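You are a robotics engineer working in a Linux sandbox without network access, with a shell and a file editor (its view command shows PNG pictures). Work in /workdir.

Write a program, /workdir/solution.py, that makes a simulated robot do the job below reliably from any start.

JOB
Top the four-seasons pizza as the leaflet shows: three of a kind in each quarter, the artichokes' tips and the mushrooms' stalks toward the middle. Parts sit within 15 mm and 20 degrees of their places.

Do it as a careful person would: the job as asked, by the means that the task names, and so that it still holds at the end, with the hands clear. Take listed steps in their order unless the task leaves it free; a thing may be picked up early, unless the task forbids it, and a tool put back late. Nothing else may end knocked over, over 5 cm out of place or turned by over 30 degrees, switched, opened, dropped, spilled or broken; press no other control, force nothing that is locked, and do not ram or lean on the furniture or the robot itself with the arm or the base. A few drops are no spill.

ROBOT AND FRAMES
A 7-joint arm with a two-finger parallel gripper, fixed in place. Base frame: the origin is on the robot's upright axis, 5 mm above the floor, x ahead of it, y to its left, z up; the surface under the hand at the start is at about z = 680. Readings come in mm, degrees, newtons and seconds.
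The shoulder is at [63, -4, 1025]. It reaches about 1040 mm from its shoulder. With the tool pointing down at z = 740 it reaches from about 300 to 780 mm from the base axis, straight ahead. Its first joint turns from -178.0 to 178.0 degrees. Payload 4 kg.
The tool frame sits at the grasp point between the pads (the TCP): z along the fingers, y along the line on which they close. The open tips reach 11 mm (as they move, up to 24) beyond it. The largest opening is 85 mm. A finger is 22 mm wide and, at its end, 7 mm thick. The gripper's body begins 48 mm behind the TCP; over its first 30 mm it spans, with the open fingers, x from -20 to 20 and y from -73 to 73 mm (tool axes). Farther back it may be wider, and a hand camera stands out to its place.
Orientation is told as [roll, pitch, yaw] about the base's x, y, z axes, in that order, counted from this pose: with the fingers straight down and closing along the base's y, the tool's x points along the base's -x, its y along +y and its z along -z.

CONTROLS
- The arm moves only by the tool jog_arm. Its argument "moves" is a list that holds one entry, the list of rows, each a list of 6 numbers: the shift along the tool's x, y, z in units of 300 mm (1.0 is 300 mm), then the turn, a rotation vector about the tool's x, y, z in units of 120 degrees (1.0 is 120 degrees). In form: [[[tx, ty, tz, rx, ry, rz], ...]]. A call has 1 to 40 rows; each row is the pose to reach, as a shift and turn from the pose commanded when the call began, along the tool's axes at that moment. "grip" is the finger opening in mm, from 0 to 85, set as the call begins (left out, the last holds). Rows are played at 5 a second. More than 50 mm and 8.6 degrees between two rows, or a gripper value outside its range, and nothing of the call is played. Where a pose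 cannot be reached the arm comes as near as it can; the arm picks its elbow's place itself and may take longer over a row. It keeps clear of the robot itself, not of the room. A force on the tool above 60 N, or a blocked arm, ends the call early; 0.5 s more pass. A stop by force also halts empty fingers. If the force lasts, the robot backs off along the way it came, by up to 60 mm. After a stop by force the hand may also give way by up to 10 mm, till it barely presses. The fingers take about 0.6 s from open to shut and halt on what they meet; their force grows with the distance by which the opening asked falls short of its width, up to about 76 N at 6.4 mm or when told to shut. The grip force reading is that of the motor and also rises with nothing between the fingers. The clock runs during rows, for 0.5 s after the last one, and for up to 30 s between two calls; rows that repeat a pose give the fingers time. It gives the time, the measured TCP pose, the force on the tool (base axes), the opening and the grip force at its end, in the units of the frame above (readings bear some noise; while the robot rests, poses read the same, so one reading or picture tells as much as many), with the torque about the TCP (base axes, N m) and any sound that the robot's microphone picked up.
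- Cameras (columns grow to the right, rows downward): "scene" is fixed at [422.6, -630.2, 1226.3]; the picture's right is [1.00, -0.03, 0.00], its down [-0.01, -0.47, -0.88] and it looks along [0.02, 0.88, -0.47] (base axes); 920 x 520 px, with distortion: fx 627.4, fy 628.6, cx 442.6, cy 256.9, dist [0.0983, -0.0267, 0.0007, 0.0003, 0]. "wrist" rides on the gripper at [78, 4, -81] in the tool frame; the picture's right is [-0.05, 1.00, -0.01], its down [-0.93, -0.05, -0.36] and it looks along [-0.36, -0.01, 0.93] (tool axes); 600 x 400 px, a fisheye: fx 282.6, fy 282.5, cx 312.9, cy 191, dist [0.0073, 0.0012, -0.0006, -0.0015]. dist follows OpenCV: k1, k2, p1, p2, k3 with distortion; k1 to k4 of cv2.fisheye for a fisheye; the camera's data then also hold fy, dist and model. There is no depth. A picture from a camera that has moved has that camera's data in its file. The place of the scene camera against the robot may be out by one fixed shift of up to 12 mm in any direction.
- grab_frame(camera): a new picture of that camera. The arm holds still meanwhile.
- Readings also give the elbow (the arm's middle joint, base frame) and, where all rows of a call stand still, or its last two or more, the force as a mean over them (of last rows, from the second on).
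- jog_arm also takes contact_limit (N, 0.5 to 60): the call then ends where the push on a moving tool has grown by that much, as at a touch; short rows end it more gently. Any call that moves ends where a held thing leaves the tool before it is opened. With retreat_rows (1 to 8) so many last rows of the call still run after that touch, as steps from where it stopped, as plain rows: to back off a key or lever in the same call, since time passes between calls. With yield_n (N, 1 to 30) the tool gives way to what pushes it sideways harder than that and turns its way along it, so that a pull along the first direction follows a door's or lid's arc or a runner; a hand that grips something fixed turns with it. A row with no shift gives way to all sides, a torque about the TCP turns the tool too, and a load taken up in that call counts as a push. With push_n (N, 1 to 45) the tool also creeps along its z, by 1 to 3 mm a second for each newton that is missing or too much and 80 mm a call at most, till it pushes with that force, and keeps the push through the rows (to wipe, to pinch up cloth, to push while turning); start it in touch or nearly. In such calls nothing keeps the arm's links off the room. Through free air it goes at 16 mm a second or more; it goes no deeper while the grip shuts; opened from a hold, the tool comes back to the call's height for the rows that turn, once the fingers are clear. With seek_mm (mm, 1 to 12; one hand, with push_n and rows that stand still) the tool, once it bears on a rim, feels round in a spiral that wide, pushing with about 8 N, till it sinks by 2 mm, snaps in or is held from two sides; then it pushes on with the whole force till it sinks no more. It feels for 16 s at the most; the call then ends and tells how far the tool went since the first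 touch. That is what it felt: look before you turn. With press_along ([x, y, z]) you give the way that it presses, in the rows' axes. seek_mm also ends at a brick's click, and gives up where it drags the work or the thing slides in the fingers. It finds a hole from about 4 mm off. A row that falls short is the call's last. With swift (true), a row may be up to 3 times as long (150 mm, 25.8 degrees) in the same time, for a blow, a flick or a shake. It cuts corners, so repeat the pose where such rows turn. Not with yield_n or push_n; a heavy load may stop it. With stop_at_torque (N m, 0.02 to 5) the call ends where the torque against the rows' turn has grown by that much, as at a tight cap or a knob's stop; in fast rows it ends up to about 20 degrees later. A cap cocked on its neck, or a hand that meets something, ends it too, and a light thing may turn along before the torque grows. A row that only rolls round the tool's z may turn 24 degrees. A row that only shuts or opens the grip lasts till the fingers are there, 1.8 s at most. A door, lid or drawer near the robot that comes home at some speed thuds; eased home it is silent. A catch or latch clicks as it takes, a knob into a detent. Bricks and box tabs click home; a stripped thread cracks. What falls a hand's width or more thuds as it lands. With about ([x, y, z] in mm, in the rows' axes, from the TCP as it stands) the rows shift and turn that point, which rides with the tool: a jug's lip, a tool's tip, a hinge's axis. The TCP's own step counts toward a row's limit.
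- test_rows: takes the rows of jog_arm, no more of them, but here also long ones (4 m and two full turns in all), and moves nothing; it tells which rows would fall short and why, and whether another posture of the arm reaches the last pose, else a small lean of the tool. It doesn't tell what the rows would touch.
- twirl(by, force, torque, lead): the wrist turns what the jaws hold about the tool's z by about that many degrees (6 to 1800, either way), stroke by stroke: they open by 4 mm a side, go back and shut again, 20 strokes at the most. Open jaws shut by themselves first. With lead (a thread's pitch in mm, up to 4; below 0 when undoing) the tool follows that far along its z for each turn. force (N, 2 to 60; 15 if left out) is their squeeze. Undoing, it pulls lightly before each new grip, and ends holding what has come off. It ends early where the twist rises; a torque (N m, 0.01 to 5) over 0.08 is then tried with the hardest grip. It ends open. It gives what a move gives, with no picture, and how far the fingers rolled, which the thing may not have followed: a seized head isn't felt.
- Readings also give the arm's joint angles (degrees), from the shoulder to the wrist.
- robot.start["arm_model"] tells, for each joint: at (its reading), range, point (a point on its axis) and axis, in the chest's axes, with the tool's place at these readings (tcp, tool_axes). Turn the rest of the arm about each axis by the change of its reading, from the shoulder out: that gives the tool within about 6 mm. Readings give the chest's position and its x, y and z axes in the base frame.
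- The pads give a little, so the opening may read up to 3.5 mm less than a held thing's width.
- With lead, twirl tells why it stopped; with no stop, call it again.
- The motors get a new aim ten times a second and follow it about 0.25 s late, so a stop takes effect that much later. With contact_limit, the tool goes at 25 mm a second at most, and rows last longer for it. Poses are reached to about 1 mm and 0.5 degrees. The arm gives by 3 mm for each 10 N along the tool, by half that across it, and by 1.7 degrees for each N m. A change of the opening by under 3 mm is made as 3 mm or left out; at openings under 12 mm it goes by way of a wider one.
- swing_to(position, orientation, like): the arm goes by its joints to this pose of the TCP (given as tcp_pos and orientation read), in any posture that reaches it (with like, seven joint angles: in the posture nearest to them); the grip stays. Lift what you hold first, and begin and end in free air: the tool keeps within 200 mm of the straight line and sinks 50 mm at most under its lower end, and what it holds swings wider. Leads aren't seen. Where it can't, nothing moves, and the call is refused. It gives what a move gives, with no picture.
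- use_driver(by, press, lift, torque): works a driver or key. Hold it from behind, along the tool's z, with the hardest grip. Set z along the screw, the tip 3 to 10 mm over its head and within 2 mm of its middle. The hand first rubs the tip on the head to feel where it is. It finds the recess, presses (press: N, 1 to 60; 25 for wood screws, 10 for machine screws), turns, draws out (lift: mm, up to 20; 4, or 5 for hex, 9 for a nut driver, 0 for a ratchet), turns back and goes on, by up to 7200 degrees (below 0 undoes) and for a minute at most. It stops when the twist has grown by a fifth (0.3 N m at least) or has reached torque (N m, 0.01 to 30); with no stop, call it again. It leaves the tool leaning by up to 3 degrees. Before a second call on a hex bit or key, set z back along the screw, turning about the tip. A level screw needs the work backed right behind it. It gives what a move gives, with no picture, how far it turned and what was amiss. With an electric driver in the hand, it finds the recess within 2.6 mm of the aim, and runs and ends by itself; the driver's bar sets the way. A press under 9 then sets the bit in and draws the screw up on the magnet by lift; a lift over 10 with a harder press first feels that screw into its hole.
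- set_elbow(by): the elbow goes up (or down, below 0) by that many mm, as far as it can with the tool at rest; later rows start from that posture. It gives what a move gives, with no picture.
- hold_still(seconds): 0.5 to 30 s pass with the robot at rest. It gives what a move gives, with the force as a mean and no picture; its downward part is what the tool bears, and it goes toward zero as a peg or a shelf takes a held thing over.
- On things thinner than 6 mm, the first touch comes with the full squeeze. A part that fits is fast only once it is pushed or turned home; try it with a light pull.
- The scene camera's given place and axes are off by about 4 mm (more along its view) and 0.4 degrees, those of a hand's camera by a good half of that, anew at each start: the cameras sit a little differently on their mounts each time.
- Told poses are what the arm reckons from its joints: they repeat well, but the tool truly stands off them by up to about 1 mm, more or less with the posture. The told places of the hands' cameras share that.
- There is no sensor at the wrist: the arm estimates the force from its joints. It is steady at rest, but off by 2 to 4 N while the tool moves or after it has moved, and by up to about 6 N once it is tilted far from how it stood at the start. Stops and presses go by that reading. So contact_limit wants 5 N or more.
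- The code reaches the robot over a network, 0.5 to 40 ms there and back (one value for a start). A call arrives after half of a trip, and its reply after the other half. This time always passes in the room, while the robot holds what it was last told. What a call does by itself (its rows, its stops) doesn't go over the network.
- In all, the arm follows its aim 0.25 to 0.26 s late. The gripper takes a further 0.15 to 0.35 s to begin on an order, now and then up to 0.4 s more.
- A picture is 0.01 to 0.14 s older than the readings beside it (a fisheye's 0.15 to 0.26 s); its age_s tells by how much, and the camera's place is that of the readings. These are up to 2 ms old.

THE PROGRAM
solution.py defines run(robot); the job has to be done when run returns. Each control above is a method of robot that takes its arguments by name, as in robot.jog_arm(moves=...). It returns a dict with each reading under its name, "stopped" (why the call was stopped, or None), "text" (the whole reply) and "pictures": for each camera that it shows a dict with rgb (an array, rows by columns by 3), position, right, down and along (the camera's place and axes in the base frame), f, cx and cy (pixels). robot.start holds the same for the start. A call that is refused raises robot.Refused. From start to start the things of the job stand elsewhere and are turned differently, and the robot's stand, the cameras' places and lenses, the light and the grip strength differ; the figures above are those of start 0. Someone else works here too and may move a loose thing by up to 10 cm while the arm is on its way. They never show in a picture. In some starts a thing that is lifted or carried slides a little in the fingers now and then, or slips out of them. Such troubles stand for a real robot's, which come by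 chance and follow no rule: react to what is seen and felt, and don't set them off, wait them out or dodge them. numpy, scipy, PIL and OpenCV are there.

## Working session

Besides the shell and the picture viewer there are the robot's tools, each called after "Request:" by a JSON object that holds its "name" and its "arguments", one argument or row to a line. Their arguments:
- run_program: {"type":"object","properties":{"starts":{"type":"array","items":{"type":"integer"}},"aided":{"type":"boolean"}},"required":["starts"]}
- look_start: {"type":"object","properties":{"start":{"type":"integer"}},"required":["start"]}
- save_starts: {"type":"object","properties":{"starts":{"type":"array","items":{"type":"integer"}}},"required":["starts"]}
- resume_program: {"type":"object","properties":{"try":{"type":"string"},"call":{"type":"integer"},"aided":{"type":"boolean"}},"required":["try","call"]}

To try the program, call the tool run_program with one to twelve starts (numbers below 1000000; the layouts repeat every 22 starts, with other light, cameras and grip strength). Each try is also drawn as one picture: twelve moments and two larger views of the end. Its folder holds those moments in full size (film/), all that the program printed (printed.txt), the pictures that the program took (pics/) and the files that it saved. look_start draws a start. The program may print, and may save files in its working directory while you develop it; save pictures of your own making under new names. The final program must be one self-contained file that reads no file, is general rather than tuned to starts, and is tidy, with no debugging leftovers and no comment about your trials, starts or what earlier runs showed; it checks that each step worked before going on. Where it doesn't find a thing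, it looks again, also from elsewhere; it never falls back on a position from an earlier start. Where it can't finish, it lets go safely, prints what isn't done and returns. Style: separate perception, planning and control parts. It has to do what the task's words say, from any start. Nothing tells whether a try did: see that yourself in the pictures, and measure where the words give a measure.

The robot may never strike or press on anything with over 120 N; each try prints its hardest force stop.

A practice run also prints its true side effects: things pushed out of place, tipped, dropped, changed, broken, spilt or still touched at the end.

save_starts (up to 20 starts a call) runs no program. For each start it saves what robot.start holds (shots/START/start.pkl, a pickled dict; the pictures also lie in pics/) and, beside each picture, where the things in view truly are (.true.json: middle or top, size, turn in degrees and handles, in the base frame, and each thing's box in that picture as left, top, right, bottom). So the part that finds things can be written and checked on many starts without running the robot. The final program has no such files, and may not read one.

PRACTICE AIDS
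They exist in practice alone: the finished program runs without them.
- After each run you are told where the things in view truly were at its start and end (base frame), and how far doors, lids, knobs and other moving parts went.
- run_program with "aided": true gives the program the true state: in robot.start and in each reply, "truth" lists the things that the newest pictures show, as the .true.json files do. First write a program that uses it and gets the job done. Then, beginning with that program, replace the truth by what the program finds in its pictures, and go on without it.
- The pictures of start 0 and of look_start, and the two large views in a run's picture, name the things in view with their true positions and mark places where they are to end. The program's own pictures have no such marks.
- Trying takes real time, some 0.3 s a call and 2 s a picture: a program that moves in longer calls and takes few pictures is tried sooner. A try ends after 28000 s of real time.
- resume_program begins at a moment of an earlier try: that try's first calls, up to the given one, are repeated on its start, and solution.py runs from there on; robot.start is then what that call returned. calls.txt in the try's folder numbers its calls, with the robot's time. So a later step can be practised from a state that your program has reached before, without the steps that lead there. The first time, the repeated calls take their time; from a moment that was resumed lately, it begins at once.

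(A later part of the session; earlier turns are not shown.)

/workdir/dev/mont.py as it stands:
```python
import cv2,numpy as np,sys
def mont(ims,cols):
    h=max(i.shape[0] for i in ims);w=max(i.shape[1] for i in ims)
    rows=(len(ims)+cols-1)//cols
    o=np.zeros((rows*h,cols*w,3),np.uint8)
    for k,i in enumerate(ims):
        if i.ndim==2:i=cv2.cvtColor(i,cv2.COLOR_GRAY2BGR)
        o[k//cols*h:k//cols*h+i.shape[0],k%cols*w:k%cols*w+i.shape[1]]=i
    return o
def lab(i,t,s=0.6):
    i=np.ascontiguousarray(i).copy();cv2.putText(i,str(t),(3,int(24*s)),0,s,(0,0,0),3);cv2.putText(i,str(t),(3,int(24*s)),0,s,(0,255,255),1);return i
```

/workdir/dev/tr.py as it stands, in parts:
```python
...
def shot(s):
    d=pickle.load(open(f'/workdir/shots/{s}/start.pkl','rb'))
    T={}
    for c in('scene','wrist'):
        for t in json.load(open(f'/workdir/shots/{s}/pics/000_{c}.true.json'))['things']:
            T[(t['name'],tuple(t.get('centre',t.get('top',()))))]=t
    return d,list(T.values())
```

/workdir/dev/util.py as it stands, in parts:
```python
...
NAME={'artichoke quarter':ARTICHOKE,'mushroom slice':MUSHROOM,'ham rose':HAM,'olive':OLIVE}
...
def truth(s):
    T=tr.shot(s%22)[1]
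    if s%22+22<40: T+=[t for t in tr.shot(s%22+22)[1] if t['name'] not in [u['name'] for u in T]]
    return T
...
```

View /workdir/view/a.jpg

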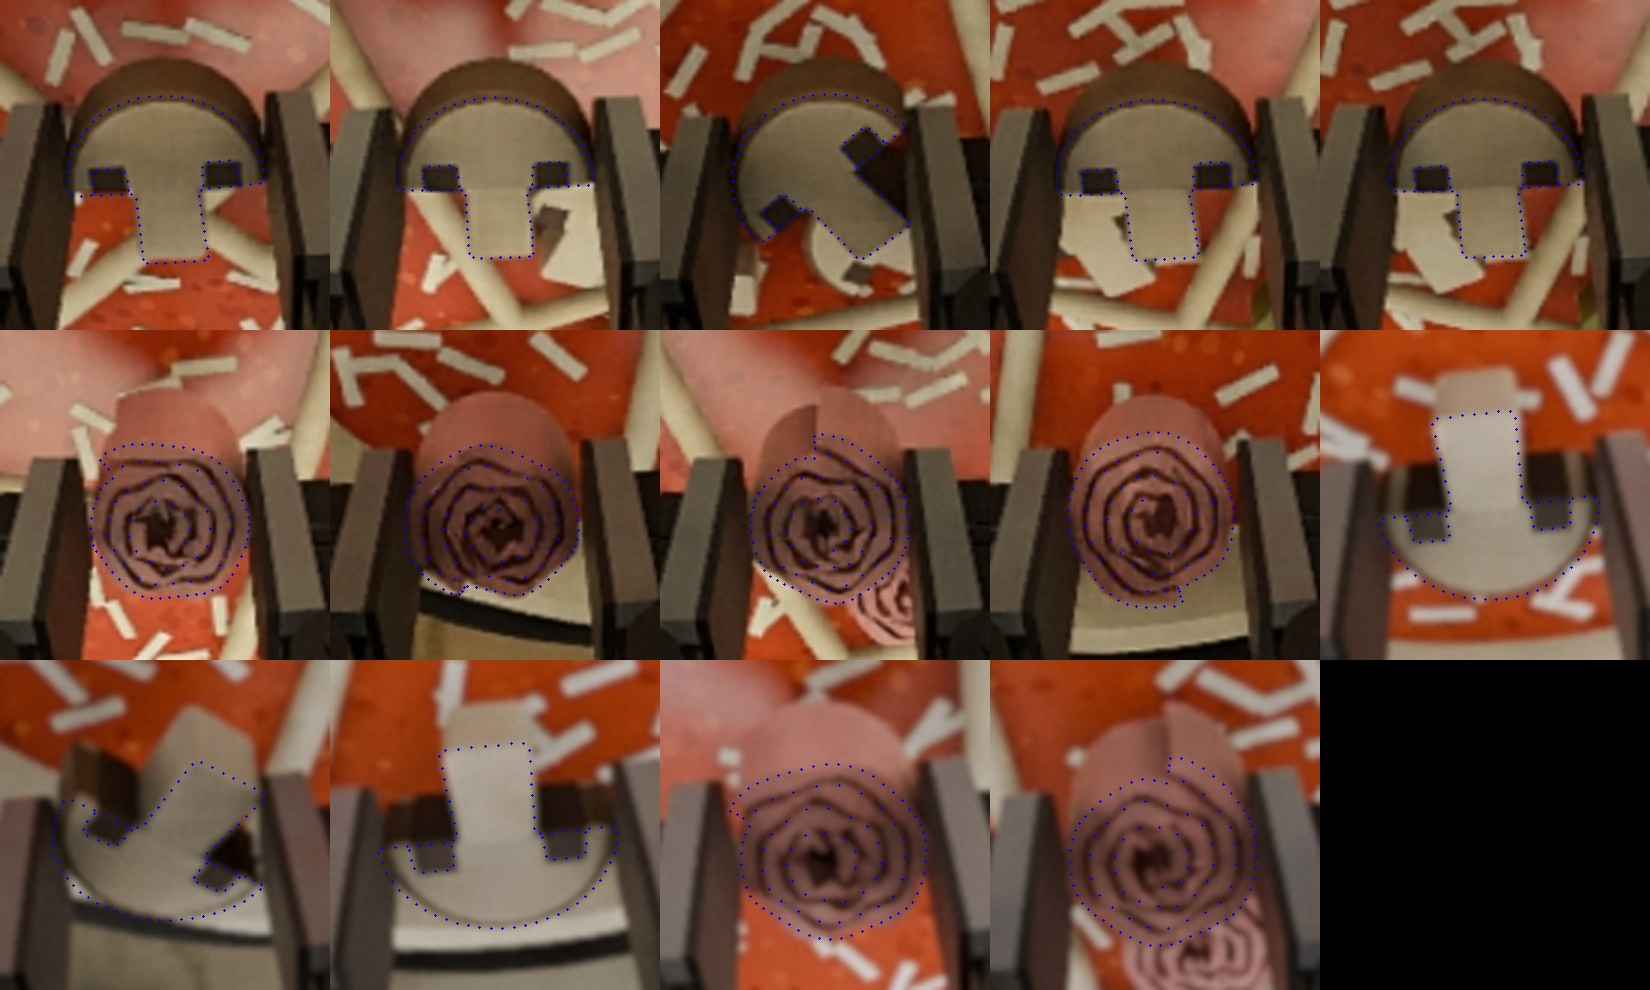

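```bash
cd /workdir && grep -E " j\[" runs/009_start8/log.txt | sed -E 's/.* (t[0-9]+)\/.* off ([0-9.]+) .* j\[([^]]*)\].*/\1 \2 \3/; s/,//g' | awk '{d=$5-p; if(d>14||d<-14||$2>3){print; p=$5}}' | head -90 | paste - - - | column -t -s$'\t'; python3 - <<'E'
import sys;sys.path.insert(0,'dev')
from util import *
print({(t['name'],t['tilt']) for s in range(22) for t in truth(s) if t['name'] in NAME})
print(tr.shot(0)[0]['arm_model']['range'])
E
```

```text
{('olive', 0), ('ham rose', 0), ('artichoke quarter', 0), ('mushroom slice', 1)}
[[-175.0, 175.0], [-126.0, 126.0], [-175.0, 175.0], [2.0, 145.0], [-175.0, 175.0], [-117.0, 117.0], [-175.0, 175.0]]bash: column: command not found
```

```bash
cd /workdir && grep -E " j\[" runs/009_start8/log.txt | sed -E 's/.* (t[0-9]+)\/.* off ([0-9.]+) .* j\[([^]]*)\].*/\1 \2 \3/; s/,//g' | awk '{d=$5-p; if(d>14||d<-14||$2>3){print; p=$5}}' | head -75 | paste -d'|' - - -
```

```text
t3 0.7 14 29 -27 74 13 78 139|t5 0.5 17 36 0 60 -11 86 105|t121 0.3 34 69 44 37 -51 65 -85
t128 0.7 64 71 28 31 -27 80 -10|t145 0.8 31 49 -4 109 -45 -9 40|t151 0.8 85 55 40 80 -39 58 -15
t158 0.3 87 65 59 83 -59 65 -99|t169 0.5 50 62 34 66 -35 60 32|t173 1.1 30 52 -1 99 -58 6 72
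t179 0.1 59 53 37 79 -34 58 31|t193 1.0 40 52 14 96 -62 19 73|t199 0.7 59 53 37 80 -35 58 35
t213 4.1 50 57 31 84 -47 40 48|t238 4.0 46 64 38 69 -41 59 27|t253 1.0 41 62 67 112 -70 60 -76
t274 0.5 30 69 39 41 -37 77 28|t301 0.4 36 71 58 50 -54 79 -25|t310 1.1 21 64 23 56 -23 62 146
t323 0.8 68 70 66 76 -64 73 -88|t343 0.3 94 66 35 57 -35 65 67|t383 0.3 69 64 70 104 -69 66 -92
t525 0.3 107 55 50 80 -62 45 -105|t538 0.5 71 47 16 35 -24 96 81|t647 0.8 101 54 66 31 -45 88 -107
t748 1.3 -4 63 20 56 -20 63 151|t768 1.6 19 70 43 51 -48 55 46|t782 0.9 23 47 12 116 -118 28 143
t796 1.2 68 56 -41 82 -138 -56 162|t800 46.1 53 88 -95 74 -90 -96 175|t800 68.8 53 88 -95 74 -90 -96 175
t810 28.2 53 89 -99 77 -88 -99 175|t833 32.1 58 89 -97 72 -88 -97 175|t833 58.3 58 89 -97 72 -88 -97 175
t844 18.5 53 89 -99 76 -88 -98 175|t862 422.0 45 90 -97 56 -85 -95 175|t865 104.1 1 93 -99 92 -86 -99 175
t866 96.3 -1 88 -93 93 -91 -93 175|t873 23.3 -3 94 -107 96 -88 -107 175|t877 46.8 -3 89 -117 97 -94 -117 175
t878 108.9 -2 88 -116 95 -94 -116 175|t887 0.9 -1 85 -97 107 -96 -95 155|t894 8.3 0 89 -90 95 -90 -90 107
t916 15.1 1 90 -96 94 -90 -96 175|t916 42.1 1 90 -96 94 -90 -96 175|t926 21.5 -1 96 -109 98 -86 -110 175
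t932 9.2 0 92 -94 95 -87 -94 116|t941 21.6 0 90 -98 97 -90 -98 175|t942 46.3 0 90 -98 97 -90 -98 175
t952 57.6 1 89 -117 89 -90 -117 175|t959 0.9 -11 87 -101 113 -97 -99 161|t964 514.3 -7 98 -116 100 -85 -117 175
t965 469.9 -4 97 -116 99 -87 -117 175|t966 423.9 -4 96 -117 99 -88 -117 175|t967 376.9 -4 96 -117 99 -88 -117 175
t967 332.8 -3 96 -117 98 -88 -117 175|t968 295.4 -3 96 -117 98 -88 -117 175|t969 264.4 -3 96 -117 98 -88 -117 175
t970 242.1 -3 96 -117 98 -89 -117 175|t971 231.2 -3 95 -117 98 -89 -117 175|t972 234.6 -3 95 -117 98 -89 -117 175
t972 249.3 -3 95 -117 98 -89 -117 175|t973 273.7 -3 95 -117 98 -89 -117 175|t974 307.1 -3 95 -117 98 -89 -117 175
t975 344.5 -3 95 -117 99 -89 -117 175|t976 386.6 -3 95 -117 98 -89 -117 175|t976 435.3 -3 95 -117 98 -89 -117 175
t977 496.0 -4 95 -117 99 -89 -117 175|t978 540.6 -4 95 -117 99 -89 -117 175|t979 567.7 -4 95 -117 99 -89 -117 175
t980 496.4 -4 95 -117 99 -89 -117 175|t980 470.1 -4 95 -117 99 -90 -117 175|t981 446.7 -4 95 -117 99 -90 -117 175
t982 422.3 -4 95 -117 99 -89 -117 175|t983 396.3 -4 95 -117 99 -89 -117 175|t984 371.0 -4 95 -117 99 -89 -117 175
```

```bash
cd /workdir
python3 - <<'E'
import sys;sys.path.insert(0,'dev')
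from util import *
for s in range(22):
    T=truth(s);print(s,[(t['name'][:7],t.get('yaw'),int(np.hypot(*t['centre'][:2]))) for t in T if ('pizza base' in t['name'] or 'leaf' in t['name']) and 'centre' in t],end=' | ')
E
ls runs/009_start0/film; python3 -c "
import cv2;print(cv2.imread('/workdir/runs/009_start0/film.png').shape)"
```

```text
0 [('pizza b', -90.0, 581)] | 1 [('pizza b', -33.0, 464), ('pizza l', -89.0, 768)] | 2 [('pizza l', -111.0, 774), ('pizza b', -107.0, 462)] | 3 [('pizza b', -12.0, 561)] | 4 [('pizza b', -56.0, 541)] | 5 [('pizza b', -50.0, 466)] | 6 [('pizza b', -1.0, 605)] | 7 [('pizza b', -57.0, 536)] | 8 [('pizza b', -21.0, 592)] | 9 [('pizza b', -60.0, 529)] | 10 [('pizza b', -87.0, 540)] | 11 [('pizza b', -91.0, 573)] | 12 [('pizza b', -30.0, 606)] | 13 [('pizza b', -112.0, 498), ('pizza l', -56.0, 862)] | 14 [('pizza b', -44.0, 516), ('pizza l', -61.0, 826)] | 15 [('pizza b', -78.0, 507)] | 16 [('pizza b', -25.0, 537)] | 17 [('pizza b', 0.0, 531)] | 18 [('pizza b', -102.0, 557)] | 19 [('pizza b', -129.0, 537)] | 20 [('pizza l', -121.0, 799), ('pizza b', -141.0, 509)] | 21 [('pizza b', -60.0, 580)] | 00_0s.png
01_26s.png
02_51s.png
03_69s.png
04_128s.png
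05_163s.png
06_205s.png
07_260s.png
08_328s.png
09_385s.png
10_476s.png
11_570s.png
(1000, 1280, 3)
```

View /workdir/runs/009_start0/film.png

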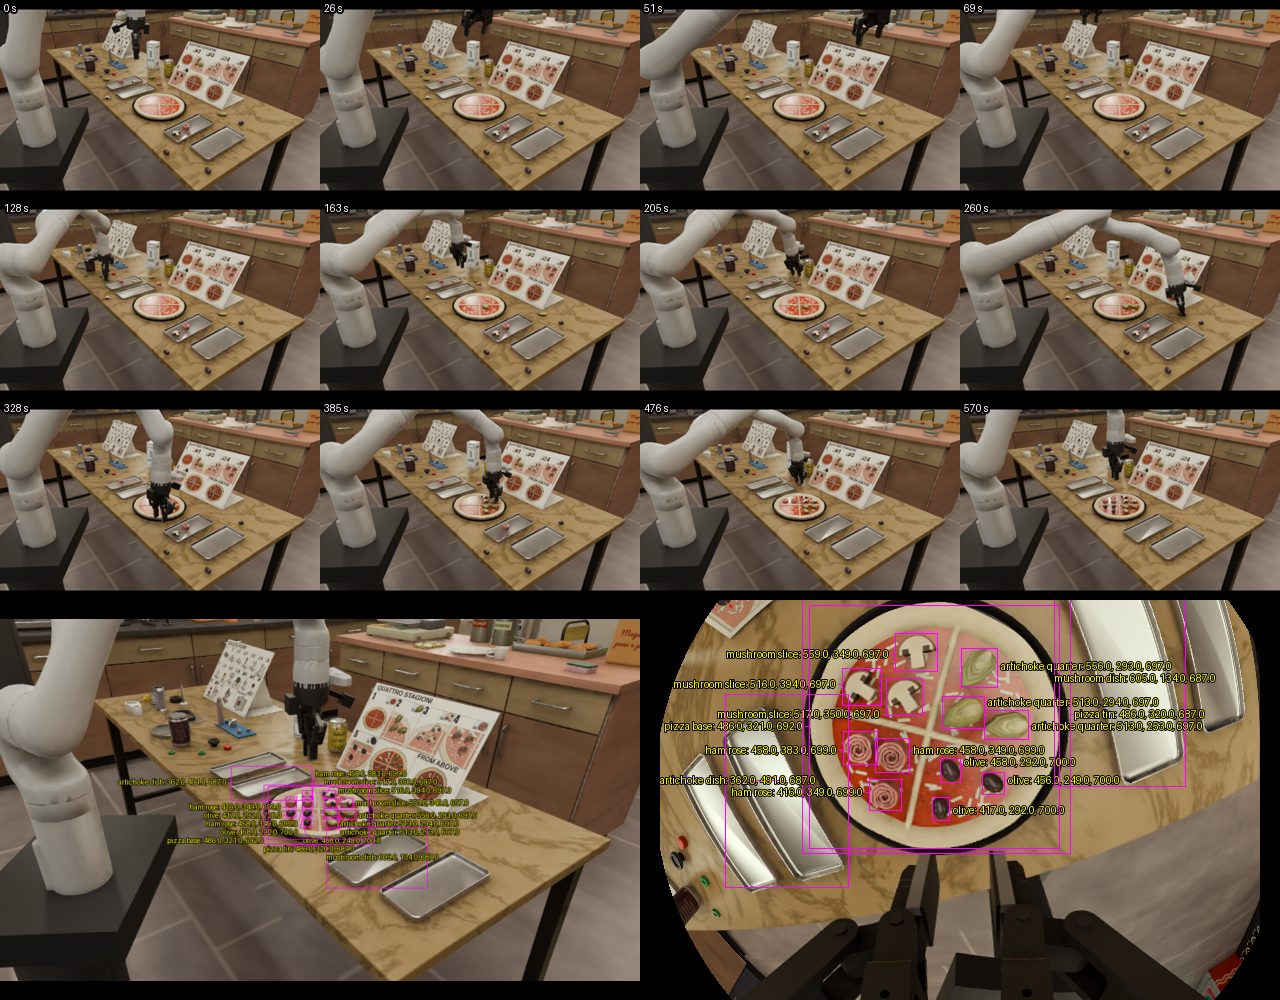

